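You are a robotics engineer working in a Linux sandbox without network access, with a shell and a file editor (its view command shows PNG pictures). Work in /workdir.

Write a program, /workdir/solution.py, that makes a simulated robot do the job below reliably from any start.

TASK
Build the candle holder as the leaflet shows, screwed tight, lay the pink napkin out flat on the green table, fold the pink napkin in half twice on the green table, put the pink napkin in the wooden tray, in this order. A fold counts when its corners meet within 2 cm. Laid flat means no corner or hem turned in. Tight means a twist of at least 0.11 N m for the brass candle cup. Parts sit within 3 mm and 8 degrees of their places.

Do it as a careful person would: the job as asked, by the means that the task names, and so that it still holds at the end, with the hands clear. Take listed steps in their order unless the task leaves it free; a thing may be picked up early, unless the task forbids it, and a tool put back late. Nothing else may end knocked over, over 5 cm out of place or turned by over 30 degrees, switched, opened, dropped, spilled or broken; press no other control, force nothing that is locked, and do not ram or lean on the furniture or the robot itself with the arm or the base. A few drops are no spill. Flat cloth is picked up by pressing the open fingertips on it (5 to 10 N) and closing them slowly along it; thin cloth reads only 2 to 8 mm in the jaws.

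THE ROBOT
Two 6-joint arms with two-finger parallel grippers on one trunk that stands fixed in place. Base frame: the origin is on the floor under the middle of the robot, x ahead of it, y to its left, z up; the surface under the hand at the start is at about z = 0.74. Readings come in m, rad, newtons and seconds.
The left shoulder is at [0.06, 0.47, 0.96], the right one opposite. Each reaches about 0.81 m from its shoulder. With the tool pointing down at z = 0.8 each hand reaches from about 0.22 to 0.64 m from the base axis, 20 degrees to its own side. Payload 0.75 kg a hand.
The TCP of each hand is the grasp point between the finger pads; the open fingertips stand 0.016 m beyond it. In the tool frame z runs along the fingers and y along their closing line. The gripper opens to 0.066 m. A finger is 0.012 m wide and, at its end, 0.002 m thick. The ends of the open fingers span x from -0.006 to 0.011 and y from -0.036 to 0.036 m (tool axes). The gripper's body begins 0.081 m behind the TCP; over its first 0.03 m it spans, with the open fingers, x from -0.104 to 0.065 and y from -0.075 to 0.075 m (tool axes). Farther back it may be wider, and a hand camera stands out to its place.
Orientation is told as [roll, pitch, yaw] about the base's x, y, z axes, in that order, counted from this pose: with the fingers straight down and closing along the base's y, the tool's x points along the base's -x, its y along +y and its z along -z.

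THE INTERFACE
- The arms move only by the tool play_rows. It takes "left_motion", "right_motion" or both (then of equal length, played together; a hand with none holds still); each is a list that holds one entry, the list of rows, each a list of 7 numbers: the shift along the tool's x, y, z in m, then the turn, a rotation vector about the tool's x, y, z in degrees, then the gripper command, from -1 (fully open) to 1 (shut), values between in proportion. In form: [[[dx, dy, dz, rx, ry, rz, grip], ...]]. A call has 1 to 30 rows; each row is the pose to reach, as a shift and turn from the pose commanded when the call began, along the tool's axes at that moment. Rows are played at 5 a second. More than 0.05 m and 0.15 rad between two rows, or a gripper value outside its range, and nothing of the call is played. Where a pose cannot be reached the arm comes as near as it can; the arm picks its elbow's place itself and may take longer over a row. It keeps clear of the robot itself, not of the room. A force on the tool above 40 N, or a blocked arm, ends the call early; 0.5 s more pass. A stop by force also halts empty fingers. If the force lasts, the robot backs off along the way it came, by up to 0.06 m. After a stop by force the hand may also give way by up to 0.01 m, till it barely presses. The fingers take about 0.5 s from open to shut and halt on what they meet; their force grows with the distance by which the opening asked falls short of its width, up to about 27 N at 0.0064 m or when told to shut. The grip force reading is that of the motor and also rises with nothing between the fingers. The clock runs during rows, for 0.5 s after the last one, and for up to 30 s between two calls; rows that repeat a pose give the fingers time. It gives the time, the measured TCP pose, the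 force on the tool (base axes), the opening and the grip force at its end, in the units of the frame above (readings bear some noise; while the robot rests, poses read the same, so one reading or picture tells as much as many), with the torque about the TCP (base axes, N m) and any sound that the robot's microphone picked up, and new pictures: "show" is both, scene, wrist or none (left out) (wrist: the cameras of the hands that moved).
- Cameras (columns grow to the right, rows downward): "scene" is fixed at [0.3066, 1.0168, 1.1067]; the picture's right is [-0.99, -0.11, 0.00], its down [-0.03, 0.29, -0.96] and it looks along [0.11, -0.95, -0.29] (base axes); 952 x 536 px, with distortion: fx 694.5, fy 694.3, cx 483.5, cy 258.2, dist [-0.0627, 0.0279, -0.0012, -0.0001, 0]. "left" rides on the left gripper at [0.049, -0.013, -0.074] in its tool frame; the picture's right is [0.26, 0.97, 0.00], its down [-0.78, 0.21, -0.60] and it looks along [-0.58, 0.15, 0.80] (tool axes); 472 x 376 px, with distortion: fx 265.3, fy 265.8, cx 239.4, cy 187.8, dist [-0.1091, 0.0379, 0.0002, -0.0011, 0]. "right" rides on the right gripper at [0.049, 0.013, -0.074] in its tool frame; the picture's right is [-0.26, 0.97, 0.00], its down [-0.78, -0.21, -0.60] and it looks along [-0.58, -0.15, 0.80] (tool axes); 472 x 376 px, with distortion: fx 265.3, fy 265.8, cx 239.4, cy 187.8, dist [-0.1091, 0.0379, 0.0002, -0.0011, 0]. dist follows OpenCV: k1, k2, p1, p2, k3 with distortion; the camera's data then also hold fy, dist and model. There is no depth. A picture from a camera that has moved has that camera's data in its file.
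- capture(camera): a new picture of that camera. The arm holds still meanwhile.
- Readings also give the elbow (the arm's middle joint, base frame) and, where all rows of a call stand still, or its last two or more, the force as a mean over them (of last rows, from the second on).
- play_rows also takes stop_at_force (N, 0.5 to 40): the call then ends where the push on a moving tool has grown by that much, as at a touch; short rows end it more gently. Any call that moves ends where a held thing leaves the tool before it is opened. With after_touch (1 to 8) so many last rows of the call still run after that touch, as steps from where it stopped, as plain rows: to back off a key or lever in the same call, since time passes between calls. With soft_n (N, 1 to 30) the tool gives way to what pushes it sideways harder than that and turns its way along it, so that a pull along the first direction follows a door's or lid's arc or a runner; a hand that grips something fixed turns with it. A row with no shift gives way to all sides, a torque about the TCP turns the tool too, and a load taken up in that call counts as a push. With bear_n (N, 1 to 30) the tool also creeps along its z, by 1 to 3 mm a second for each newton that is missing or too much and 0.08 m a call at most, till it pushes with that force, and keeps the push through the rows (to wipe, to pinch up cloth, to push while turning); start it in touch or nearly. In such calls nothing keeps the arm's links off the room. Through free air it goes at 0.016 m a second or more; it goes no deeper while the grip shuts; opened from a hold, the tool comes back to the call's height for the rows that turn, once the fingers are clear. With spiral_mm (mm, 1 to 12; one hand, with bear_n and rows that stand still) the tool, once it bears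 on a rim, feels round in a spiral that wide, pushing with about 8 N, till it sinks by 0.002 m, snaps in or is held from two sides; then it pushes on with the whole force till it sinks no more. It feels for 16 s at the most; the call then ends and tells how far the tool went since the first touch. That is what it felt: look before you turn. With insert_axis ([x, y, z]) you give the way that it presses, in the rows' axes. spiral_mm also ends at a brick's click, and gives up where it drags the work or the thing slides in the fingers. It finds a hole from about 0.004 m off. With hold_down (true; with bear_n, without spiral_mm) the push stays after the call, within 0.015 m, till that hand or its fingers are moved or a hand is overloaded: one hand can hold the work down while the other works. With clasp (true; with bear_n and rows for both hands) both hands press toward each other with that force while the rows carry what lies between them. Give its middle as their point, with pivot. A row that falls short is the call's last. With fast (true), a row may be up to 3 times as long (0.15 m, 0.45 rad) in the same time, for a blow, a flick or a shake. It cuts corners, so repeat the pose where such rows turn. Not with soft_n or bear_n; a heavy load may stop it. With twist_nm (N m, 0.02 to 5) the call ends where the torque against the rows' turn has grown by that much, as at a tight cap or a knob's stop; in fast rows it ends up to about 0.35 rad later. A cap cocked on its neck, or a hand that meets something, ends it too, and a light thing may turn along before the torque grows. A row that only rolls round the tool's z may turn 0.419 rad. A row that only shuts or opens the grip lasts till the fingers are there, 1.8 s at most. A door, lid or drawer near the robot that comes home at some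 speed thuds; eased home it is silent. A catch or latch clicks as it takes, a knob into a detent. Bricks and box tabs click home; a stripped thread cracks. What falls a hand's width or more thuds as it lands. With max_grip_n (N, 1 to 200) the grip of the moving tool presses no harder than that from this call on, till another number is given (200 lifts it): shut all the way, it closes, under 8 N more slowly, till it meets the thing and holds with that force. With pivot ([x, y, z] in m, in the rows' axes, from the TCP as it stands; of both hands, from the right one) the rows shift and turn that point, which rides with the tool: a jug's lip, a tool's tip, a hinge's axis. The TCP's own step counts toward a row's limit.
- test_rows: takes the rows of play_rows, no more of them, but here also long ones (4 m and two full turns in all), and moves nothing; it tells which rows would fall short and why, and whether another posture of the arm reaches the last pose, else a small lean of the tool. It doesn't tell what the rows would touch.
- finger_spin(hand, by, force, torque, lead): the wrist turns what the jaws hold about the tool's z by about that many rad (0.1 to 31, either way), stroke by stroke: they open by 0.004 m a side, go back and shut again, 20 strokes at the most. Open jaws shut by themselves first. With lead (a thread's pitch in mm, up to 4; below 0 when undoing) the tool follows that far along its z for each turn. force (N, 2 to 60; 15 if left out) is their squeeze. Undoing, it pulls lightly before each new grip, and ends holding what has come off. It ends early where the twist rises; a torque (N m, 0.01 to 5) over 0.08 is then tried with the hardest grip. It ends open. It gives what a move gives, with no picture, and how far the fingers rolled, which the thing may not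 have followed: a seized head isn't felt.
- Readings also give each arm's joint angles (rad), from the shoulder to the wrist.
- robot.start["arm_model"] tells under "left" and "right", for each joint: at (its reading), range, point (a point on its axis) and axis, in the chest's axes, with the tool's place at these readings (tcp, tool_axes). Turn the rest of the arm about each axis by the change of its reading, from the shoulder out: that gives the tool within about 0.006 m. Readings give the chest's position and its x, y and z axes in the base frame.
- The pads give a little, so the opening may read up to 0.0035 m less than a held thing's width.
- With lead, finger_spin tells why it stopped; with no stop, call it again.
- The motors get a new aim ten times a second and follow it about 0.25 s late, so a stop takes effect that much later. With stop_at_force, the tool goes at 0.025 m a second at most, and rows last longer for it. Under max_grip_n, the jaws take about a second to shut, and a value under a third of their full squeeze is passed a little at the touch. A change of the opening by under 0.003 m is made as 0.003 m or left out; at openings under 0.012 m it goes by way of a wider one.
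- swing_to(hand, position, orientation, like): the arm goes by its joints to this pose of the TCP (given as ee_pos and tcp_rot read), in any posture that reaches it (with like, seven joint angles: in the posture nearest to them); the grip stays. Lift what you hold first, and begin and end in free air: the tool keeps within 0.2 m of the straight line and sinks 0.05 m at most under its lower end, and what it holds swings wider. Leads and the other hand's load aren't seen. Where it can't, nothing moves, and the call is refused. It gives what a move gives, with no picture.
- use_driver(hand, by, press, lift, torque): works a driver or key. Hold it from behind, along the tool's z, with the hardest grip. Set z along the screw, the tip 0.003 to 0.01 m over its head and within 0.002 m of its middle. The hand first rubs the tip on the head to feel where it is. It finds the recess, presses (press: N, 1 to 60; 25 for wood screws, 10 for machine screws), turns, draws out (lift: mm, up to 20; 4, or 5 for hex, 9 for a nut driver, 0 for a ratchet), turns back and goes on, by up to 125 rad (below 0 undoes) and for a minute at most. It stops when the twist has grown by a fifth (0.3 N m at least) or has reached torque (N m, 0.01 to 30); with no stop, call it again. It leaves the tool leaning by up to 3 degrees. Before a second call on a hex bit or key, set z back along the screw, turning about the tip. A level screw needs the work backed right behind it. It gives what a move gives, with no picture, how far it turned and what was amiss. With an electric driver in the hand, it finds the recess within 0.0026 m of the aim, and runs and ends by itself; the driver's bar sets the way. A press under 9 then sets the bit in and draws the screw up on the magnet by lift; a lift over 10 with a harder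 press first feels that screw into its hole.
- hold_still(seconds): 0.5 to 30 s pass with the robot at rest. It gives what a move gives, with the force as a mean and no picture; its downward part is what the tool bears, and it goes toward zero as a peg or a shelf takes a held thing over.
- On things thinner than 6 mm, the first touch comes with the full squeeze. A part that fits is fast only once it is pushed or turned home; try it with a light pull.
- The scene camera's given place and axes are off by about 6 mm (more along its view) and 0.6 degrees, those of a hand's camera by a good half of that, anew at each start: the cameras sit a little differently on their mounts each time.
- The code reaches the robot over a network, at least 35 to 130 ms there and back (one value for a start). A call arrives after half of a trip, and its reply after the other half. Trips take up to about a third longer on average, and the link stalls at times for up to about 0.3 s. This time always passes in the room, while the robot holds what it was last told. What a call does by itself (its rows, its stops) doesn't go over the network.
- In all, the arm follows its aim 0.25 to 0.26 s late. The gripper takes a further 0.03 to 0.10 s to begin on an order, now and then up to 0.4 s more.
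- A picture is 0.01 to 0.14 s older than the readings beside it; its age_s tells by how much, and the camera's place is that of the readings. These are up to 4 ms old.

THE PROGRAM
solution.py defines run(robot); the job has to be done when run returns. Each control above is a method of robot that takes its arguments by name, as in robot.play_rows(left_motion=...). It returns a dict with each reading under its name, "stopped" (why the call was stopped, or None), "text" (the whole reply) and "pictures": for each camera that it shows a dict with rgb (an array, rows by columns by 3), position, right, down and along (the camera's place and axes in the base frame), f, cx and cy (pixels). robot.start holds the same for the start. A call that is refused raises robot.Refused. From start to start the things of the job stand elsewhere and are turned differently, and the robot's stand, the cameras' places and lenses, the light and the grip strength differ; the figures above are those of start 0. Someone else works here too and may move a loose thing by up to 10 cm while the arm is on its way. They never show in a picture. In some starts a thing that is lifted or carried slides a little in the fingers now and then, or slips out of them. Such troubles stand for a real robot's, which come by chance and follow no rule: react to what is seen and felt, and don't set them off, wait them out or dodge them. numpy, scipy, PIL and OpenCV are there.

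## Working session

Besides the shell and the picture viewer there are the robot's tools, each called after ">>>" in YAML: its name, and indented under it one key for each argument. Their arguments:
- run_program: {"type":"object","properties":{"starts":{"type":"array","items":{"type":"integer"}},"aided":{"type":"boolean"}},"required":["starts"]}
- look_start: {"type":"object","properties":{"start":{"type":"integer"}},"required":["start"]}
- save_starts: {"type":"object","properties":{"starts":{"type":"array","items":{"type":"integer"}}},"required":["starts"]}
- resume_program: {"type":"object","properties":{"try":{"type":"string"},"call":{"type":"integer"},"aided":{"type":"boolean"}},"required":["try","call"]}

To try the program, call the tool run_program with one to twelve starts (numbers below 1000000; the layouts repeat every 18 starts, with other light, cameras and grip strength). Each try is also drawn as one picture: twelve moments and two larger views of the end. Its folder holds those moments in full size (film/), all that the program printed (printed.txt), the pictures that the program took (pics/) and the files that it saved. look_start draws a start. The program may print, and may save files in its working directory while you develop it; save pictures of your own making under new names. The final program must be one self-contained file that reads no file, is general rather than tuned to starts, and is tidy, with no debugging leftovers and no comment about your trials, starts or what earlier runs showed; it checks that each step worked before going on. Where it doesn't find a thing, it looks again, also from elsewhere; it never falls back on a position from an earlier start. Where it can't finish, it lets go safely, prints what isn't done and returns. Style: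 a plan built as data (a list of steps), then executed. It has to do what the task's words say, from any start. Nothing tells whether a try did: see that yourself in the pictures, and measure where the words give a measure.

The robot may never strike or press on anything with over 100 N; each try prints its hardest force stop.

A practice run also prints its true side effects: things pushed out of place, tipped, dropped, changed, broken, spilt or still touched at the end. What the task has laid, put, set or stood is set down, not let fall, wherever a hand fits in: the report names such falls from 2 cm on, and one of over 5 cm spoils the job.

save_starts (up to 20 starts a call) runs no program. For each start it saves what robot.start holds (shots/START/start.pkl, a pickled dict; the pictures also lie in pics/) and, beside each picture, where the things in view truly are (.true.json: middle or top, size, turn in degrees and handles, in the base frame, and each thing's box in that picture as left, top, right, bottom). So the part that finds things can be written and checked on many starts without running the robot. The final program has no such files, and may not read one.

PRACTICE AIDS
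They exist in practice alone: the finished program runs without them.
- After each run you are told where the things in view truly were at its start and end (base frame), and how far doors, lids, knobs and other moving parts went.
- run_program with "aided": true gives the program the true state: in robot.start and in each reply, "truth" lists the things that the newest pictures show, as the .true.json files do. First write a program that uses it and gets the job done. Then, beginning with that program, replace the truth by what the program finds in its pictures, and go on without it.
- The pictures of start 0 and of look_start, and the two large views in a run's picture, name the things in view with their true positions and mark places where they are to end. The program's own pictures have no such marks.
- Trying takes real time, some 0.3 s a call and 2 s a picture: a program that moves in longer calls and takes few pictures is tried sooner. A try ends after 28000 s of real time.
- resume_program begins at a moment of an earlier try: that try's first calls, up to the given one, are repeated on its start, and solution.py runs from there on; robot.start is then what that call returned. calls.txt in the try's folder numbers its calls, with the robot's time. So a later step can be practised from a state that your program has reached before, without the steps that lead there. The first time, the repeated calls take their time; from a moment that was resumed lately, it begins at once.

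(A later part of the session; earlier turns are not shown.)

>>> run_program:
  starts: [210,211,212,213,214,215,216,217,218,219,220,221]
  aided: false

```text
start 210: the program ran to its end; ended at 1345 s after 804 calls; force stops 1, the hardest at 40 N; side effects: none; picture: runs/058_start210/film.png
truly, at the start (base frame, m): birch foot middle [0.391, 0.404, 0.769], turned 174.0 degrees; teal leaf collar middle [0.595, 0.418, 0.746], turned -109.0 degrees; red berry ring middle [0.554, 0.164, 0.746], turned -48.0 degrees; brass drip dish middle [0.466, 0.51, 0.745], turned -7.0 degrees; short red candle middle [0.305, 0.396, 0.777], turned -42.0 degrees; brass candle cup middle [0.479, 0.439, 0.755], turned -90.0 degrees; pink napkin middle [0.43, 0.069, 0.757], its own corners [[0.481, 0.059, 0.741], [0.511, 0.013, 0.747], [0.474, 0.011, 0.771], [0.35, 0.174, 0.744]], 30% lying open; green table top [0.555, 0.1, 0.74], turned -90.0 degrees; wooden tray top [0.467, -0.23, 0.745], turned -76.0 degrees; wooden tray middle [0.467, -0.23, 0.754], turned -76.0 degrees
truly, at the end (base frame, m): birch foot middle [0.338, 0.524, 0.769], turned -163.0 degrees; teal leaf collar middle [0.339, 0.524, 0.77], turned -94.0 degrees; red berry ring middle [0.338, 0.523, 0.782], turned -27.0 degrees; brass drip dish middle [0.338, 0.523, 0.793], turned -67.0 degrees; short red candle middle [0.339, 0.524, 0.839], turned -24.0 degrees; brass candle cup middle [0.338, 0.524, 0.805], turned -96.0 degrees; pink napkin middle [0.407, 0.073, 0.742], its own corners [[0.565, 0.226, 0.741], [0.248, 0.238, 0.741], [0.243, -0.079, 0.741], [0.544, -0.051, 0.746]], 93% lying open; green table top [0.555, 0.1, 0.74], turned -90.0 degrees; wooden tray top [0.469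, -0.255, 0.745], turned -82.0 degrees; twine roll middle [0.385, -0.5, 0.759], turned -90.0 degrees; brown mailer left inner wall middle [0.36, -0.606, 0.741], turned to -0.0 degrees (shut 90.0, open 0.0); brown mailer left wall top middle [0.36, -0.635, 0.741], turned to -0.0 degrees (shut 90.0, open 0.0); wooden tray middle [0.469, -0.255, 0.754], turned -82.0 degrees; brown mailer left outer wall middle [0.36, -0.665, 0.741], turned to -0.0 degrees (shut 90.0, open 0.0); brown mailer left front ear middle [0.283, -0.673, 0.741], turned to -0.0 degrees (shut 90.0, open 0.0); brown mailer left back ear middle [0.437, -0.673, 0.741], turned to 0.0 degrees (shut 90.0, open 0.0)
truly, parts that move: brown mailer left inner wall turns from 90 (shut) to 0 (open) degrees: -0 at the start, -0 to -0 on the way, -0 at the end; brown mailer left wall top turns from 90 (shut) to 0 (open) degrees: -0 at the start, -0 to -0 on the way, -0 at the end; brown mailer left outer wall turns from 90 (shut) to 0 (open) degrees: -0 at the start, -0 to -0 on the way, -0 at the end; brown mailer left front ear turns from 90 (shut) to 0 (open) degrees: -0 at the start, -0 to -0 on the way, -0 at the end; brown mailer left back ear turns from 90 (shut) to 0 (open) degrees: 0 at the start, 0 to 0 on the way, 0 at the end; brown mailer left lid wing turns from 90 (shut) to 0 (open) degrees: 0 at the start, 0 to 0 on the way, 0 at the end
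put the napkin in the tray: the napkin does not lie folded in the tray
lay the napkin out flat: the napkin does not come to lie flat
Not done: lay the napkin out flat; fold the napkin in half; fold the napkin in half again; find the tray; put the napkin in the tray

start 211: the program ran to its end; ended at 1415 s after 820 calls; force stops 0; side effects: none; picture: runs/058_start211/film.png
truly, at the start (base frame, m): birch foot middle [0.528, 0.526, 0.769], turned -125.0 degrees; teal leaf collar middle [0.362, 0.512, 0.746], turned 64.0 degrees; red berry ring middle [0.465, 0.328, 0.746], turned 173.0 degrees; brass drip dish middle [0.369, 0.298, 0.745], turned 163.0 degrees; short red candle middle [0.575, 0.21, 0.777], turned -12.0 degrees; brass candle cup middle [0.598, 0.317, 0.755], turned -51.0 degrees; pink napkin middle [0.385, 0.081, 0.755], its own corners [[0.416, 0.125, 0.741], [0.468, 0.048, 0.741], [0.415, -0.065, 0.741], [0.269, 0.148, 0.741]], 36% lying open; green table top [0.555, 0.1, 0.74], turned -90.0 degrees; wooden tray top [0.528, -0.218, 0.745], turned -97.0 degrees; wooden tray middle [0.528, -0.218, 0.754], turned -97.0 degrees; candle holder leaflet middle [0.771, 0.312, 0.873], turned -94.0 degrees
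truly, at the end (base frame, m): birch foot middle [0.494, 0.549, 0.769], turned -95.0 degrees; teal leaf collar middle [0.494, 0.549, 0.77], turned 93.0 degrees; red berry ring middle [0.494, 0.549, 0.782], turned -141.0 degrees; brass drip dish middle [0.494, 0.549, 0.793], turned -141.0 degrees; short red candle middle [0.494, 0.549, 0.839], turned 24.0 degrees; brass candle cup middle [0.494, 0.549, 0.805], turned 24.0 degrees; pink napkin middle [0.399, 0.075, 0.742], its own corners [[0.558, 0.235, 0.744], [0.551, -0.074, 0.75], [0.237, -0.091, 0.741], [0.26, 0.217, 0.741]], 95% lying open; green table top [0.555, 0.1, 0.74], turned -90.0 degrees; wooden tray top [0.529, -0.222, 0.745], turned -98.0 degrees; twine roll middle [0.385, -0.5, 0.759], turned -90.0 degrees; brown mailer left inner wall middle [0.36, -0.606, 0.741], turned to -0.0 degrees (shut 90.0, open 0.0); brown mailer left wall top middle [0.36, -0.635, 0.741], turned to -0.0 degrees (shut 90.0, open 0.0); brown mailer left outer wall middle [0.36, -0.665, 0.741], turned to -0.0 degrees (shut 90.0, open 0.0); brown mailer left front ear middle [0.283, -0.673, 0.741], turned to -0.0 degrees (shut 90.0, open 0.0); brown mailer left back ear middle [0.437, -0.673, 0.741], turned to 0.0 degrees (shut 90.0, open 0.0); wooden tray middle [0.529, -0.222, 0.754], turned -98.0 degrees
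truly, parts that move: brown mailer left inner wall turns from 90 (shut) to 0 (open) degrees: -0 at the start, -0 to -0 on the way, -0 at the end; brown mailer left wall top turns from 90 (shut) to 0 (open) degrees: -0 at the start, -0 to -0 on the way, -0 at the end; brown mailer left outer wall turns from 90 (shut) to 0 (open) degrees: -0 at the start, -0 to -0 on the way, -0 at the end; brown mailer left back ear turns from 90 (shut) to 0 (open) degrees: 0 at the start, 0 to 0 on the way, 0 at the end; brown mailer left lid wing turns from 90 (shut) to 0 (open) degrees: 0 at the start, 0 to 0 on the way, 0 at the end; brown mailer left front ear turns from 90 (shut) to 0 (open) degrees: -0 at the start, -0 to -0 on the way, -0 at the end
screw the candle cup tight: the holder has moved
put the napkin in the tray: the napkin does not lie folded in the tray
lay the napkin out flat: the fingers have not got the napkin
lay the napkin out flat: the fingers have not got the napkin
lay the napkin out flat: the napkin does not come to lie flat
Not done: lay the napkin out flat; fold the napkin in half; fold the napkin in half again; find the tray; put the napkin in the tray

start 212: the program ran to its end; ended at 877 s after 527 calls; force stops 0; side effects: none; picture: runs/058_start212/film.png
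truly, at the start (base frame, m): birch foot middle [0.431, 0.345, 0.769], turned -77.0 degrees; teal leaf collar middle [0.402, 0.498, 0.746], turned -152.0 degrees; red berry ring middle [0.584, 0.364, 0.746], turned 172.0 degrees; brass drip dish middle [0.399, 0.23, 0.745], turned 144.0 degrees; short red candle middle [0.445, 0.155, 0.777], turned 35.0 degrees; brass candle cup middle [0.333, 0.161, 0.755], turned -90.0 degrees; pink napkin middle [0.505, 0.067, 0.755], its own corners [[0.533, 0.104, 0.74], [0.593, 0.053, 0.745], [0.506, -0.049, 0.741], [0.392, 0.14, 0.741]], 36% lying open; wooden tray top [0.51, -0.269, 0.745], turned -86.0 degrees; wooden tray middle [0.51, -0.269, 0.754], turned -86.0 degrees; candle holder leaflet middle [0.781, 0.272, 0.873], turned -90.0 degrees
truly, at the end (base frame, m): birch foot middle [0.528, 0.472, 0.769], turned -62.0 degrees; teal leaf collar middle [0.527, 0.471, 0.77], turned -162.0 degrees; red berry ring middle [0.528, 0.471, 0.782], turned -110.0 degrees; brass drip dish middle [0.528, 0.471, 0.793], turned 174.0 degrees; short red candle middle [0.528, 0.472, 0.839], turned -157.0 degrees; brass candle cup middle [0.528, 0.472, 0.805], turned -65.0 degrees; pink napkin middle [0.518, -0.267, 0.75], its own corners [[0.43, -0.198, 0.746], [0.426, -0.204, 0.746], [0.435, -0.208, 0.748], [0.436, -0.204, 0.747]], 26% lying open; green table top [0.605, 0.05, 0.74], turned -90.0 degrees; wooden tray top [0.51, -0.269, 0.745], turned -86.0 degrees; twine roll middle [0.435, -0.55, 0.759], turned -90.0 degrees; wooden tray middle [0.51, -0.269, 0.754], turned -86.0 degrees; brown mailer left inner wall middle [0.41, -0.656, 0.741], turned to -0.0 degrees (shut 90.0, open 0.0); brown mailer left wall top middle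 [0.41, -0.685, 0.741], turned to -0.0 degrees (shut 90.0, open 0.0); brown mailer left front ear middle [0.334, -0.723, 0.741], turned to -0.0 degrees (shut 90.0, open 0.0); brown mailer left outer wall middle [0.41, -0.715, 0.741], turned to -0.0 degrees (shut 90.0, open 0.0); brown mailer left back ear middle [0.487, -0.723, 0.741], turned to 0.0 degrees (shut 90.0, open 0.0)
truly, parts that move: brown mailer left inner wall turns from 90 (shut) to 0 (open) degrees: -0 at the start, -0 to -0 on the way, -0 at the end; brown mailer left wall top turns from 90 (shut) to 0 (open) degrees: -0 at the start, -0 to -0 on the way, -0 at the end; brown mailer left outer wall turns from 90 (shut) to 0 (open) degrees: -0 at the start, -0 to -0 on the way, -0 at the end; brown mailer left front ear turns from 90 (shut) to 0 (open) degrees: -0 at the start, -0 to -0 on the way, -0 at the end; brown mailer left back ear turns from 90 (shut) to 0 (open) degrees: 0 at the start, 0 to 0 on the way, 0 at the end; brown mailer left lid wing turns from 90 (shut) to 0 (open) degrees: 0 at the start, 0 to 0 on the way, 0 at the end
stand the candle in its cup: the candle does not come to rest in its place
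All is done.

start 213: the program ran to its end; ended at 1291 s after 1195 calls; force stops 0; side effects: none; picture: runs/058_start213/film.png
truly, at the start (base frame, m): birch foot middle [0.543, 0.26, 0.769], turned -11.0 degrees; teal leaf collar middle [0.507, 0.468, 0.746], turned -109.0 degrees; red berry ring middle [0.634, 0.433, 0.746], turned 33.0 degrees; brass drip dish middle [0.431, 0.215, 0.745], turned -141.0 degrees; short red candle middle [0.424, 0.308, 0.777], turned 31.0 degrees; brass candle cup middle [0.656, 0.228, 0.755], turned 114.0 degrees; pink napkin middle [0.522, 0.051, 0.76], its own corners [[0.564, 0.078, 0.74], [0.61, 0.03, 0.758], [0.578, 0.013, 0.758], [0.402, 0.091, 0.741]], 27% lying open; wooden tray top [0.515, -0.295, 0.745], turned -88.0 degrees; wooden tray middle [0.515, -0.295, 0.754], turned -88.0 degrees
truly, at the end (base frame, m): birch foot middle [0.35, 0.485, 0.769], turned 14.0 degrees; teal leaf collar middle [0.35, 0.485, 0.77], turned -112.0 degrees; red berry ring middle [0.35, 0.486, 0.782], turned 42.0 degrees; brass drip dish middle [0.349, 0.486, 0.793], turned -103.0 degrees; short red candle middle [0.424, 0.308, 0.777], turned 31.0 degrees; brass candle cup middle [0.682, 0.175, 0.755], turned 118.0 degrees; pink napkin middle [0.522, 0.051, 0.76], its own corners [[0.564, 0.078, 0.74], [0.61, 0.03, 0.758], [0.578, 0.013, 0.758], [0.402, 0.091, 0.741]], 27% lying open; green table top [0.605, 0.05, 0.74], turned -90.0 degrees; wooden tray top [0.515, -0.295, 0.745], turned -88.0 degrees; twine roll middle [0.435, -0.55, 0.759], turned -90.0 degrees; wooden tray middle [0.515, -0.295, 0.754], turned -88.0 degrees; brown mailer left inner wall middle [0.41, -0.656, 0.741], turned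 to -0.0 degrees (shut 90.0, open 0.0); brown mailer left wall top middle [0.41, -0.685, 0.741], turned to -0.0 degrees (shut 90.0, open 0.0); brown mailer left front ear middle [0.334, -0.723, 0.741], turned to -0.0 degrees (shut 90.0, open 0.0); brown mailer left outer wall middle [0.41, -0.715, 0.741], turned to -0.0 degrees (shut 90.0, open 0.0)
truly, parts that move: brown mailer left inner wall turns from 90 (shut) to 0 (open) degrees: -0 at the start, -0 to -0 on the way, -0 at the end; brown mailer left wall top turns from 90 (shut) to 0 (open) degrees: -0 at the start, -0 to -0 on the way, -0 at the end; brown mailer left outer wall turns from 90 (shut) to 0 (open) degrees: -0 at the start, -0 to -0 on the way, -0 at the end; brown mailer left front ear turns from 90 (shut) to 0 (open) degrees: -0 at the start, -0 to -0 on the way, -0 at the end; brown mailer left back ear turns from 90 (shut) to 0 (open) degrees: 0 at the start, 0 to 0 on the way, 0 at the end; light switch rocker turns from -7 (shut) to 7 (open) degrees: 7 at the start, 7 to 7 on the way, 7 at the end
screw the candle cup tight: the candle cup has moved
screw the candle cup tight: the candle cup is not where it was seen
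screw the candle cup tight: the candle cup is not where it was seen
screw the candle cup tight: the candle cup is not where it was seen
screw the candle cup tight: the candle cup is not where it was seen
screw the candle cup tight: the candle cup is not where it was seen
screw the candle cup tight: the candle cup is not where it was seen
screw the candle cup tight: the candle cup is not where it was seen
Not done: screw the candle cup tight; move the holder out of the way; stand the candle in its cup; find room for the napkin; lay the napkin out flat; fold the napkin in half; fold the napkin in half again; find the tray; put the napkin in the tray

start 214: the program ran to its end; ended at 1347 s after 804 calls; force stops 1, the hardest at 40 N; side effects: none; picture: runs/058_start214/film.png
truly, at the start (base frame, m): birch foot middle [0.485, 0.171, 0.769], turned 164.0 degrees; teal leaf collar middle [0.333, 0.221, 0.746], turned -95.0 degrees; red berry ring middle [0.606, 0.281, 0.746], turned -107.0 degrees; brass drip dish middle [0.656, 0.125, 0.745], turned 173.0 degrees; short red candle middle [0.441, 0.368, 0.777], turned 166.0 degrees; brass candle cup middle [0.42, 0.283, 0.755], turned 83.0 degrees; pink napkin middle [0.468, -0.038, 0.753], its own corners [[0.507, -0.006, 0.741], [0.555, -0.074, 0.741], [0.447, -0.199, 0.741], [0.356, 0.052, 0.741]], 39% lying open; green table top [0.605, -0.05, 0.74], turned -90.0 degrees; wooden tray top [0.411, -0.363, 0.745], turned -94.0 degrees; wooden tray middle [0.411, -0.363, 0.754], turned -94.0 degrees
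truly, at the end (base frame, m): birch foot middle [0.324, 0.392, 0.769], turned 175.0 degrees; teal leaf collar middle [0.325, 0.392, 0.77], turned -77.0 degrees; red berry ring middle [0.324, 0.392, 0.782], turned -103.0 degrees; brass drip dish middle [0.323, 0.392, 0.793], turned -150.0 degrees; short red candle middle [0.324, 0.392, 0.839], turned 164.0 degrees; brass candle cup middle [0.324, 0.392, 0.805], turned 68.0 degrees; pink napkin middle [0.411, -0.366, 0.75], its own corners [[0.337, -0.285, 0.746], [0.334, -0.301, 0.753], [0.333, -0.289, 0.746], [0.341, -0.283, 0.746]], 24% lying open; green table top [0.605, -0.05, 0.74], turned -90.0 degrees; wooden tray top [0.411, -0.363, 0.745], turned -94.0 degrees; wooden tray middle [0.411, -0.363, 0.754], turned -94.0 degrees; twine roll middle [0.435, -0.65, 0.759], turned -90.0 degrees; brown mailer left inner wall middle [0.41, -0.756, 0.741], turned to -0.0 degrees (shut 90.0, open 0.0)
truly, parts that move: brown mailer left inner wall turns from 90 (shut) to 0 (open) degrees: -0 at the start, -0 to -0 on the way, -0 at the end; light switch rocker turns from -7 (shut) to 7 (open) degrees: 7 at the start, 7 to 7 on the way, 7 at the end; brown mailer left wall top turns from 90 (shut) to 0 (open) degrees: -0 at the start, -0 to -0 on the way, -0 at the end; brown mailer left outer wall turns from 90 (shut) to 0 (open) degrees: -0 at the start, -0 to -0 on the way, -0 at the end; brown mailer left back ear turns from 90 (shut) to 0 (open) degrees: 0 at the start, 0 to 0 on the way, 0 at the end; brown mailer left front ear turns from 90 (shut) to 0 (open) degrees: -0 at the start, -0 to -0 on the way, -0 at the end
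fold the napkin in half again: the corners of the napkin do not meet
lay the napkin out flat: the fingers have not got the napkin
lay the napkin out flat: the fingers have not got the napkin
lay the napkin out flat: the fingers have not got the napkin
lay the napkin out flat: the fingers have not got the napkin
lay the napkin out flat: the fingers have not got the napkin
All is done.

start 215: the program ran to its end; ended at 1385 s after 811 calls; force stops 0; side effects: none; picture: runs/058_start215/film.png
truly, at the start (base frame, m): birch foot middle [0.334, 0.289, 0.769], turned -1.0 degrees; teal leaf collar middle [0.487, 0.332, 0.746], turned 11.0 degrees; red berry ring middle [0.294, 0.409, 0.746], turned 64.0 degrees; brass drip dish middle [0.235, 0.15, 0.745], turned 19.0 degrees; short red candle middle [0.409, 0.168, 0.777], turned 88.0 degrees; brass candle cup middle [0.475, 0.11, 0.755], turned 158.0 degrees; pink napkin middle [0.349, 0.013, 0.755], its own corners [[0.394, 0.051, 0.74], [0.443, -0.022, 0.741], [0.331, -0.072, 0.741], [0.282, 0.114, 0.741]], 34% lying open; green table top [0.505, 0.0, 0.74], turned -90.0 degrees; wooden tray top [0.395, -0.352, 0.745], turned -88.0 degrees; wooden tray middle [0.395, -0.352, 0.754], turned -88.0 degrees
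truly, at the end (base frame, m): birch foot middle [0.393, 0.417, 0.769], turned 22.0 degrees; teal leaf collar middle [0.393, 0.418, 0.77], turned 25.0 degrees; red berry ring middle [0.393, 0.418, 0.782], turned 47.0 degrees; brass drip dish middle [0.392, 0.417, 0.793], turned -30.0 degrees; short red candle middle [0.393, 0.417, 0.839], turned 109.0 degrees; brass candle cup middle [0.393, 0.417, 0.805], turned 170.0 degrees; pink napkin middle [0.42, -0.025, 0.742], its own corners [[0.293, -0.168, 0.741], [0.294, 0.11, 0.741], [0.57, 0.121, 0.741], [0.536, -0.145, 0.741]], 86% lying open; green table top [0.505, 0.0, 0.74], turned -90.0 degrees; wooden tray top [0.395, -0.352, 0.745], turned -88.0 degrees; wooden tray middle [0.395, -0.352, 0.754], turned -88.0 degrees; twine roll middle [0.335, -0.6, 0.759], turned -90.0 degrees; brown mailer left inner wall middle [0.31, -0.706, 0.741], turned to -0.0 degrees (shut 90.0, open 0.0); brown mailer left wall top middle [0.31, -0.735, 0.741], turned to -0.0 degrees (shut 90.0, open 0.0); brown mailer left outer wall middle [0.31, -0.765, 0.741], turned to -0.0 degrees (shut 90.0, open 0.0)
truly, parts that move: brown mailer left inner wall turns from 90 (shut) to 0 (open) degrees: -0 at the start, -0 to -0 on the way, -0 at the end; brown mailer left outer wall turns from 90 (shut) to 0 (open) degrees: -0 at the start, -0 to -0 on the way, -0 at the end; brown mailer left back ear turns from 90 (shut) to 0 (open) degrees: 0 at the start, 0 to 0 on the way, 0 at the end; light switch rocker turns from -7 (shut) to 7 (open) degrees: 7 at the start, 7 to 7 on the way, 7 at the end; brown mailer left front ear turns from 90 (shut) to 0 (open) degrees: -0 at the start, -0 to -0 on the way, -0 at the end; brown mailer left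 wall top turns from 90 (shut) to 0 (open) degrees: -0 at the start, -0 to -0 on the way, -0 at the end
put the leaf collar on the stud: the leaf collar has moved
fold the napkin in half: a corner of the folded napkin is turned in
lay the napkin out flat: the fingers have not got the napkin
lay the napkin out flat: the fingers have not got the napkin
lay the napkin out flat: the fingers have not got the napkin
lay the napkin out flat: the fingers have not got the napkin
lay the napkin out flat: the napkin does not come to lie flat
Not done: lay the napkin out flat; fold the napkin in half; fold the napkin in half again; find the tray; put the napkin in the tray

start 216: the program ran to its end; ended at 350 s after 270 calls; force stops 0; side effects: none; picture: runs/058_start216/film.png
truly, at the start (base frame, m): birch foot middle [0.34, 0.11, 0.769], turned 27.0 degrees; teal leaf collar middle [0.314, 0.32, 0.746], turned -104.0 degrees; red berry ring middle [0.574, 0.222, 0.746], turned -105.0 degrees; brass drip dish middle [0.546, 0.342, 0.745], turned 35.0 degrees; short red candle middle [0.521, 0.132, 0.777], turned -77.0 degrees; brass candle cup middle [0.457, 0.314, 0.755], turned -61.0 degrees; pink napkin middle [0.392, -0.111, 0.756], its own corners [[0.423, -0.071, 0.741], [0.474, -0.135, 0.748], [0.366, -0.219, 0.741], [0.285, -0.035, 0.742]], 33% lying open; green table top [0.555, -0.05, 0.74], turned -90.0 degrees; wooden tray top [0.403, -0.402, 0.745], turned -85.0 degrees; wooden tray middle [0.403, -0.402, 0.754], turned -85.0 degrees; candle holder leaflet middle [0.746, 0.178, 0.873], turned -94.0 degrees
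truly, at the end (base frame, m): birch foot middle [0.428, 0.221, 0.769], turned 44.0 degrees; teal leaf collar middle [0.427, 0.222, 0.77], turned -106.0 degrees; red berry ring middle [0.428, 0.221, 0.783], turned -66.0 degrees; brass drip dish middle [0.429, 0.22, 0.795], turned 12.0 degrees; short red candle middle [0.521, 0.132, 0.777], turned -77.0 degrees; brass candle cup middle [0.44, 0.212, 0.804], turned 47.0 degrees; pink napkin middle [0.392, -0.111, 0.756], its own corners [[0.423, -0.071, 0.741], [0.474, -0.135, 0.748], [0.366, -0.219, 0.741], [0.285, -0.035, 0.742]], 33% lying open; green table top [0.555, -0.05, 0.74], turned -90.0 degrees; wooden tray top [0.403, -0.402, 0.745], turned -85.0 degrees; wooden tray middle [0.403, -0.402, 0.754], turned -85.0 degrees; twine roll middle [0.385, -0.65, 0.759], turned -90.0 degrees; brown mailer left inner wall middle [0.36, -0.756, 0.741], turned to -0.0 degrees (shut 90.0, open 0.0)
truly, parts that move: brown mailer left inner wall turns from 90 (shut) to 0 (open) degrees: -0 at the start, -0 to -0 on the way, -0 at the end; light switch rocker turns from -7 (shut) to 7 (open) degrees: 7 at the start, 7 to 7 on the way, 7 at the end
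screw the candle cup tight: the candle cup has slipped out
screw the candle cup tight: the candle cup has left the stud
screw the candle cup tight: the candle cup is out of reach
Not done: screw the candle cup tight; move the holder out of the way; stand the candle in its cup; find room for the napkin; lay the napkin out flat; fold the napkin in half; fold the napkin in half again; find the tray; put the napkin in the tray

start 217: the program ran to its end; ended at 1329 s after 803 calls; force stops 0; side effects: none; picture: runs/058_start217/film.png
truly, at the start (base frame, m): birch foot middle [0.542, 0.143, 0.769], turned 163.0 degrees; teal leaf collar middle [0.351, 0.387, 0.746], turned -91.0 degrees; red berry ring middle [0.491, 0.278, 0.746], turned 121.0 degrees; brass drip dish middle [0.634, 0.396, 0.745], turned -95.0 degrees; short red candle middle [0.413, 0.245, 0.777], turned -22.0 degrees; brass candle cup middle [0.474, 0.417, 0.755], turned -81.0 degrees; pink napkin middle [0.471, -0.018, 0.754], its own corners [[0.505, 0.012, 0.741], [0.566, -0.045, 0.741], [0.505, -0.158, 0.741], [0.351, 0.044, 0.741]], 36% lying open; green table top [0.605, 0.0, 0.74], turned -90.0 degrees; wooden tray top [0.477, -0.329, 0.745], turned -88.0 degrees; wooden tray middle [0.477, -0.329, 0.754], turned -88.0 degrees
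truly, at the end (base frame, m): birch foot middle [0.513, 0.427, 0.769], turned 3.0 degrees; teal leaf collar middle [0.513, 0.428, 0.77], turned 90.0 degrees; red berry ring middle [0.513, 0.427, 0.782], turned 60.0 degrees; brass drip dish middle [0.513, 0.427, 0.793], turned 60.0 degrees; short red candle middle [0.513, 0.426, 0.839], turned 3.0 degrees; brass candle cup middle [0.513, 0.427, 0.805], turned 142.0 degrees; pink napkin middle [0.45, 0.028, 0.744], its own corners [[0.555, 0.008, 0.741], [0.556, 0.009, 0.741], [0.555, 0.026, 0.741], [0.558, 0.009, 0.741]], 27% lying open; green table top [0.605, 0.0, 0.74], turned -90.0 degrees; wooden tray top [0.477, -0.329, 0.745], turned -88.0 degrees; wooden tray middle [0.477, -0.329, 0.754], turned -88.0 degrees; twine roll middle [0.435, -0.6, 0.759], turned -90.0 degrees; brown mailer left inner wall middle [0.41, -0.706, 0.741], turned to -0.0 degrees (shut 90.0, open 0.0); brown mailer left wall top middle [0.41, -0.735, 0.741], turned to -0.0 degrees (shut 90.0, open 0.0); brown mailer left front ear middle [0.333, -0.773, 0.741], turned to -0.0 degrees (shut 90.0, open 0.0)
truly, parts that move: brown mailer left inner wall turns from 90 (shut) to 0 (open) degrees: -0 at the start, -0 to -0 on the way, -0 at the end; brown mailer left front ear turns from 90 (shut) to 0 (open) degrees: -0 at the start, -0 to -0 on the way, -0 at the end; light switch rocker turns from -7 (shut) to 7 (open) degrees: 7 at the start, 7 to 7 on the way, 7 at the end; brown mailer left wall top turns from 90 (shut) to 0 (open) degrees: -0 at the start, -0 to -0 on the way, -0 at the end
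put the drip dish on the stud: the drip dish has slipped out
put the drip dish on the stud: the drip dish has moved
fold the napkin in half again: the fingers have not got both layers
fold the napkin in half again: the napkin does not lie folded in half
lay the napkin out flat: the fingers have not got the napkin
lay the napkin out flat: the fingers have not got the napkin
lay the napkin out flat: the fingers have not got the napkin
fold the napkin in half again: the corners of the napkin do not meet
lay the napkin out flat: the napkin does not come to lie flat
Not done: lay the napkin out flat; fold the napkin in half; fold the napkin in half again; find the tray; put the napkin in the tray

start 218: the program ran to its end; ended at 353 s after 278 calls; force stops 0; side effects: none; picture: runs/058_start218/film.png
truly, at the start (base frame, m): birch foot middle [0.494, 0.38, 0.769], turned -92.0 degrees; teal leaf collar middle [0.328, 0.376, 0.746], turned 147.0 degrees; red berry ring middle [0.496, 0.157, 0.746], turned -157.0 degrees; brass drip dish middle [0.332, 0.208, 0.745], turned -169.0 degrees; short red candle middle [0.576, 0.413, 0.777], turned 138.0 degrees; brass candle cup middle [0.549, 0.519, 0.755], turned 139.0 degrees; pink napkin middle [0.437, 0.021, 0.758], its own corners [[0.461, 0.062, 0.741], [0.519, 0.013, 0.741], [0.425, -0.079, 0.741], [0.335, 0.081, 0.742]], 30% lying open; green table top [0.555, 0.05, 0.74], turned -90.0 degrees; wooden tray top [0.39, -0.316, 0.745], turned -90.0 degrees; wooden tray middle [0.39, -0.316, 0.754], turned -90.0 degrees; candle holder leaflet middle [0.77, 0.264, 0.873], turned -85.0 degrees
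truly, at the end (base frame, m): birch foot middle [0.463, 0.466, 0.769], turned -87.0 degrees; teal leaf collar middle [0.463, 0.466, 0.77], turned 153.0 degrees; red berry ring middle [0.463, 0.466, 0.782], turned -138.0 degrees; brass drip dish middle [0.463, 0.465, 0.794], turned -134.0 degrees; short red candle middle [0.576, 0.413, 0.777], turned 138.0 degrees; brass candle cup middle [0.457, 0.449, 0.804], turned 18.0 degrees; pink napkin middle [0.437, 0.021, 0.758], its own corners [[0.461, 0.062, 0.741], [0.519, 0.013, 0.741], [0.425, -0.079, 0.741], [0.335, 0.081, 0.742]], 30% lying open; green table top [0.555, 0.05, 0.74], turned -90.0 degrees; wooden tray top [0.39, -0.316, 0.745], turned -90.0 degrees; wooden tray middle [0.39, -0.316, 0.754], turned -90.0 degrees; twine roll middle [0.385, -0.55, 0.759], turned -90.0 degrees; brown mailer left inner wall middle [0.36, -0.656, 0.741], turned to -0.0 degrees (shut 90.0, open 0.0); brown mailer left wall top middle [0.36, -0.685, 0.741], turned to -0.0 degrees (shut 90.0, open 0.0); brown mailer left outer wall middle [0.36, -0.715, 0.741], turned to -0.0 degrees (shut 90.0, open 0.0); brown mailer left front ear middle [0.283, -0.723, 0.741], turned to -0.0 degrees (shut 90.0, open 0.0); brown mailer left back ear middle [0.437, -0.723, 0.741], turned to 0.0 degrees (shut 90.0, open 0.0)
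truly, parts that move: brown mailer left inner wall turns from 90 (shut) to 0 (open) degrees: -0 at the start, -0 to -0 on the way, -0 at the end; brown mailer left wall top turns from 90 (shut) to 0 (open) degrees: -0 at the start, -0 to -0 on the way, -0 at the end; brown mailer left outer wall turns from 90 (shut) to 0 (open) degrees: -0 at the start, -0 to -0 on the way, -0 at the end; brown mailer left back ear turns from 90 (shut) to 0 (open) degrees: 0 at the start, 0 to 0 on the way, 0 at the end; brown mailer left front ear turns from 90 (shut) to 0 (open) degrees: -0 at the start, -0 to -0 on the way, -0 at the end; brown mailer left lid wing turns from 90 (shut) to 0 (open) degrees: 0 at the start, 0 to 0 on the way, 0 at the end
screw the candle cup tight: the candle cup has left the stud
screw the candle cup tight: the candle cup is out of reach
Not done: screw the candle cup tight; move the holder out of the way; stand the candle in its cup; find room for the napkin; lay the napkin out flat; fold the napkin in half; fold the napkin in half again; find the tray; put the napkin in the tray

start 219: the program ran to its end; ended at 693 s after 431 calls; force stops 0; side effects: none; picture: runs/058_start219/film.png
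truly, at the start (base frame, m): birch foot middle [0.587, 0.339, 0.769], turned -2.0 degrees; teal leaf collar middle [0.454, 0.228, 0.746], turned -114.0 degrees; red berry ring middle [0.567, 0.087, 0.746], turned 49.0 degrees; brass drip dish middle [0.445, 0.102, 0.745], turned -145.0 degrees; short red candle middle [0.449, 0.388, 0.777], turned -85.0 degrees; brass candle cup middle [0.457, 0.333, 0.755], turned 110.0 degrees; pink napkin middle [0.46, -0.018, 0.759], its own corners [[0.499, -0.012, 0.741], [0.526, -0.081, 0.753], [0.409, -0.156, 0.741], [0.419, 0.048, 0.741]], 28% lying open; green table top [0.605, -0.05, 0.74], turned -90.0 degrees; wooden tray top [0.429, -0.395, 0.745], turned -101.0 degrees; wooden tray middle [0.429, -0.395, 0.754], turned -101.0 degrees
truly, at the end (base frame, m): birch foot middle [0.345, 0.375, 0.769], turned -16.0 degrees; teal leaf collar middle [0.345, 0.375, 0.77], turned -109.0 degrees; red berry ring middle [0.345, 0.376, 0.782], turned 38.0 degrees; brass drip dish middle [0.345, 0.376, 0.793], turned -133.0 degrees; short red candle middle [0.345, 0.376, 0.839], turned -92.0 degrees; brass candle cup middle [0.345, 0.375, 0.805], turned 146.0 degrees; pink napkin middle [0.439, -0.391, 0.75], its own corners [[0.378, -0.3, 0.746], [0.379, -0.304, 0.749], [0.38, -0.298, 0.747], [0.38, -0.3, 0.747]], 25% lying open; green table top [0.605, -0.05, 0.74], turned -90.0 degrees; wooden tray top [0.429, -0.395, 0.745], turned -101.0 degrees; wooden tray middle [0.429, -0.395, 0.754], turned -101.0 degrees; twine roll middle [0.435, -0.65, 0.759], turned -90.0 degrees; brown mailer left inner wall middle [0.41, -0.756, 0.741], turned to -0.0 degrees (shut 90.0, open 0.0)
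truly, parts that move: brown mailer left inner wall turns from 90 (shut) to 0 (open) degrees: -0 at the start, -0 to -0 on the way, -0 at the end; light switch rocker turns from -7 (shut) to 7 (open) degrees: 7 at the start, 7 to 7 on the way, 7 at the end; brown mailer left wall top turns from 90 (shut) to 0 (open) degrees: -0 at the start, -0 to -0 on the way, -0 at the end; brown mailer left outer wall turns from 90 (shut) to 0 (open) degrees: -0 at the start, -0 to -0 on the way, -0 at the end; brown mailer left back ear turns from 90 (shut) to 0 (open) degrees: 0 at the start, 0 to 0 on the way, 0 at the end; brown mailer left lid wing turns from 90 (shut) to 0 (open) degrees: 0 at the start, 0 to 0 on the way, 0 at the end; brown mailer left front ear turns from 90 (shut) to 0 (open) degrees: -0 at the start, -0 to -0 on the way, -0 at the end
All is done.

start 220: the program ran to its end; ended at 308 s after 245 calls; force stops 27, the hardest at 66 N; side effects: none; picture: runs/058_start220/film.png
truly, at the start (base frame, m): birch foot middle [0.448, 0.24, 0.769], turned 80.0 degrees; teal leaf collar middle [0.333, 0.472, 0.746], turned 74.0 degrees; red berry ring middle [0.464, 0.46, 0.746], turned 24.0 degrees; brass drip dish middle [0.306, 0.241, 0.745], turned 159.0 degrees; short red candle middle [0.473, 0.379, 0.777], turned -174.0 degrees; brass candle cup middle [0.539, 0.205, 0.755], turned -31.0 degrees; pink napkin middle [0.377, 0.057, 0.755], its own corners [[0.406, 0.096, 0.741], [0.459, 0.038, 0.744], [0.405, -0.079, 0.741], [0.29, 0.142, 0.741]], 33% lying open; green table top [0.555, 0.05, 0.74], turned -90.0 degrees; wooden tray top [0.514, -0.271, 0.745], turned -104.0 degrees; candle holder leaflet middle [0.766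, 0.241, 0.873], turned -82.0 degrees; wooden tray middle [0.514, -0.271, 0.754], turned -104.0 degrees
truly, at the end (base frame, m): birch foot middle [0.454, 0.491, 0.769], turned 95.0 degrees; teal leaf collar middle [0.454, 0.491, 0.77], turned 56.0 degrees; red berry ring middle [0.454, 0.491, 0.782], turned 2.0 degrees; brass drip dish middle [0.454, 0.491, 0.793], turned -178.0 degrees; short red candle middle [0.473, 0.379, 0.777], turned -174.0 degrees; brass candle cup middle [0.454, 0.491, 0.808], turned -19.0 degrees; pink napkin middle [0.377, 0.057, 0.755], its own corners [[0.406, 0.096, 0.741], [0.459, 0.038, 0.744], [0.405, -0.079, 0.741], [0.29, 0.142, 0.741]], 33% lying open; green table top [0.555, 0.05, 0.74], turned -90.0 degrees; wooden tray top [0.514, -0.271, 0.745], turned -104.0 degrees; twine roll middle [0.385, -0.55, 0.759], turned -90.0 degrees; brown mailer left inner wall middle [0.36, -0.656, 0.741], turned to -0.0 degrees (shut 90.0, open 0.0); wooden tray middle [0.514, -0.271, 0.754], turned -104.0 degrees; brown mailer left wall top middle [0.36, -0.685, 0.741], turned to -0.0 degrees (shut 90.0, open 0.0); brown mailer left outer wall middle [0.36, -0.715, 0.741], turned to -0.0 degrees (shut 90.0, open 0.0); brown mailer left front ear middle [0.283, -0.723, 0.741], turned to -0.0 degrees (shut 90.0, open 0.0); brown mailer left back ear middle [0.437, -0.723, 0.741], turned to 0.0 degrees (shut 90.0, open 0.0)
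truly, parts that move: brown mailer left inner wall turns from 90 (shut) to 0 (open) degrees: -0 at the start, -0 to -0 on the way, -0 at the end; brown mailer left wall top turns from 90 (shut) to 0 (open) degrees: -0 at the start, -0 to -0 on the way, -0 at the end; brown mailer left outer wall turns from 90 (shut) to 0 (open) degrees: -0 at the start, -0 to -0 on the way, -0 at the end; brown mailer left back ear turns from 90 (shut) to 0 (open) degrees: 0 at the start, 0 to 0 on the way, 0 at the end; brown mailer left lid wing turns from 90 (shut) to 0 (open) degrees: 0 at the start, 0 to 0 on the way, 0 at the end; brown mailer left front ear turns from 90 (shut) to 0 (open) degrees: -0 at the start, -0 to -0 on the way, -0 at the end; light switch rocker turns from -7 (shut) to 7 (open) degrees: 7 at the start, 7 to 7 on the way, 7 at the end
put the drip dish on the stud: the drip dish has moved
screw the candle cup tight: the candle cup does not go on
screw the candle cup tight: the arm is held up
screw the candle cup tight: the arm is held up
screw the candle cup tight: the arm is held up
screw the candle cup tight: the arm is held up
screw the candle cup tight: the arm is held up
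screw the candle cup tight: the arm is held up
screw the candle cup tight: the arm is held up
set the part in the hand aside: the arm is held up
set the part in the hand aside: the arm is held up
Not done: screw the candle cup tight; move the holder out of the way; stand the candle in its cup; find room for the napkin; lay the napkin out flat; fold the napkin in half; fold the napkin in half again; find the tray; put the napkin in the tray; set the part in the hand aside

start 221: the program ran to its end; ended at 1403 s after 802 calls; force stops 0; side effects: none; picture: runs/058_start221/film.png
truly, at the start (base frame, m): birch foot middle [0.624, 0.282, 0.769], turned 152.0 degrees; teal leaf collar middle [0.5, 0.438, 0.746], turned -77.0 degrees; red berry ring middle [0.62, 0.468, 0.746], turned -21.0 degrees; brass drip dish middle [0.523, 0.169, 0.745], turned -74.0 degrees; short red candle middle [0.349, 0.163, 0.777], turned 31.0 degrees; brass candle cup middle [0.319, 0.274, 0.755], turned -46.0 degrees; pink napkin middle [0.407, 0.047, 0.757], its own corners [[0.439, 0.079, 0.741], [0.494, 0.032, 0.754], [0.424, -0.095, 0.741], [0.311, 0.089, 0.74]], 31% lying open; green table top [0.605, 0.05, 0.74], turned -90.0 degrees; wooden tray top [0.567, -0.311, 0.745], turned -89.0 degrees; wooden tray middle [0.567, -0.311, 0.754], turned -89.0 degrees
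truly, at the end (base frame, m): birch foot middle [0.354, 0.487, 0.769], turned 166.0 degrees; teal leaf collar middle [0.354, 0.488, 0.77], turned -73.0 degrees; red berry ring middle [0.354, 0.488, 0.782], turned -19.0 degrees; brass drip dish middle [0.354, 0.488, 0.793], turned -47.0 degrees; short red candle middle [0.353, 0.487, 0.839], turned 82.0 degrees; brass candle cup middle [0.354, 0.487, 0.805], turned -46.0 degrees; pink napkin middle [0.398, 0.041, 0.742], its own corners [[0.553, 0.203, 0.741], [0.299, 0.178, 0.745], [0.317, -0.121, 0.741], [0.536, -0.106, 0.753]], 82% lying open; green table top [0.605, 0.05, 0.74], turned -90.0 degrees; wooden tray top [0.567, -0.311, 0.745], turned -89.0 degrees; twine roll middle [0.435, -0.55, 0.759], turned -90.0 degrees; brown mailer left inner wall middle [0.41, -0.656, 0.741], turned to -0.0 degrees (shut 90.0, open 0.0); brown mailer left wall top middle [0.41, -0.685, 0.741], turned to -0.0 degrees (shut 90.0, open 0.0); wooden tray middle [0.567, -0.311, 0.754], turned -89.0 degrees; brown mailer left front ear middle [0.333, -0.723, 0.741], turned to -0.0 degrees (shut 90.0, open 0.0); brown mailer left outer wall middle [0.41, -0.715, 0.741], turned to -0.0 degrees (shut 90.0, open 0.0)
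truly, parts that move: brown mailer left inner wall turns from 90 (shut) to 0 (open) degrees: -0 at the start, -0 to -0 on the way, -0 at the end; brown mailer left wall top turns from 90 (shut) to 0 (open) degrees: -0 at the start, -0 to -0 on the way, -0 at the end; brown mailer left outer wall turns from 90 (shut) to 0 (open) degrees: -0 at the start, -0 to -0 on the way, -0 at the end; brown mailer left front ear turns from 90 (shut) to 0 (open) degrees: -0 at the start, -0 to -0 on the way, -0 at the end; brown mailer left back ear turns from 90 (shut) to 0 (open) degrees: 0 at the start, 0 to 0 on the way, 0 at the end; light switch rocker turns from -7 (shut) to 7 (open) degrees: 7 at the start, 7 to 7 on the way, 7 at the end
lay the napkin out flat: the fingers have not got the napkin
lay the napkin out flat: the fingers have not got the napkin
lay the napkin out flat: the napkin does not come to lie flat
Not done: lay the napkin out flat; fold the napkin in half; fold the napkin in half again; find the tray; put the napkin in the tray
```

```bash
cd /workdir && cp v/final_120.py solution.py && diff v/final_058.py solution.py; wc solution.py; python3 dev/unused.py solution.py; grep -n "MOST_SWEEPS" solution.py
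```

```text
1933c1933
< MOST_SWEEPS = 21        # before the work on the napkin is given up
---
> MOST_SWEEPS = 120       # before the work on the napkin is given up
  2621  16853 135752 solution.py
unused def run
undefined set()
long lines []
1933:MOST_SWEEPS = 120       # before the work on the napkin is given up
2384:        while len(self.swept) < MOST_SWEEPS:
2570:            Step(flat, folder.lay_flat, folder.let_go, tries=MOST_SWEEPS // 2),
2571:            Step("fold the napkin in half", folder.fold_once, relook, flat, MOST_SWEEPS // 3),
2572:            Step("fold the napkin in half again", folder.fold_again, relook, flat, MOST_SWEEPS // 3),
2574:            Step("put the napkin in the tray", folder.put_in_tray, relook, flat, MOST_SWEEPS // 5)]
```

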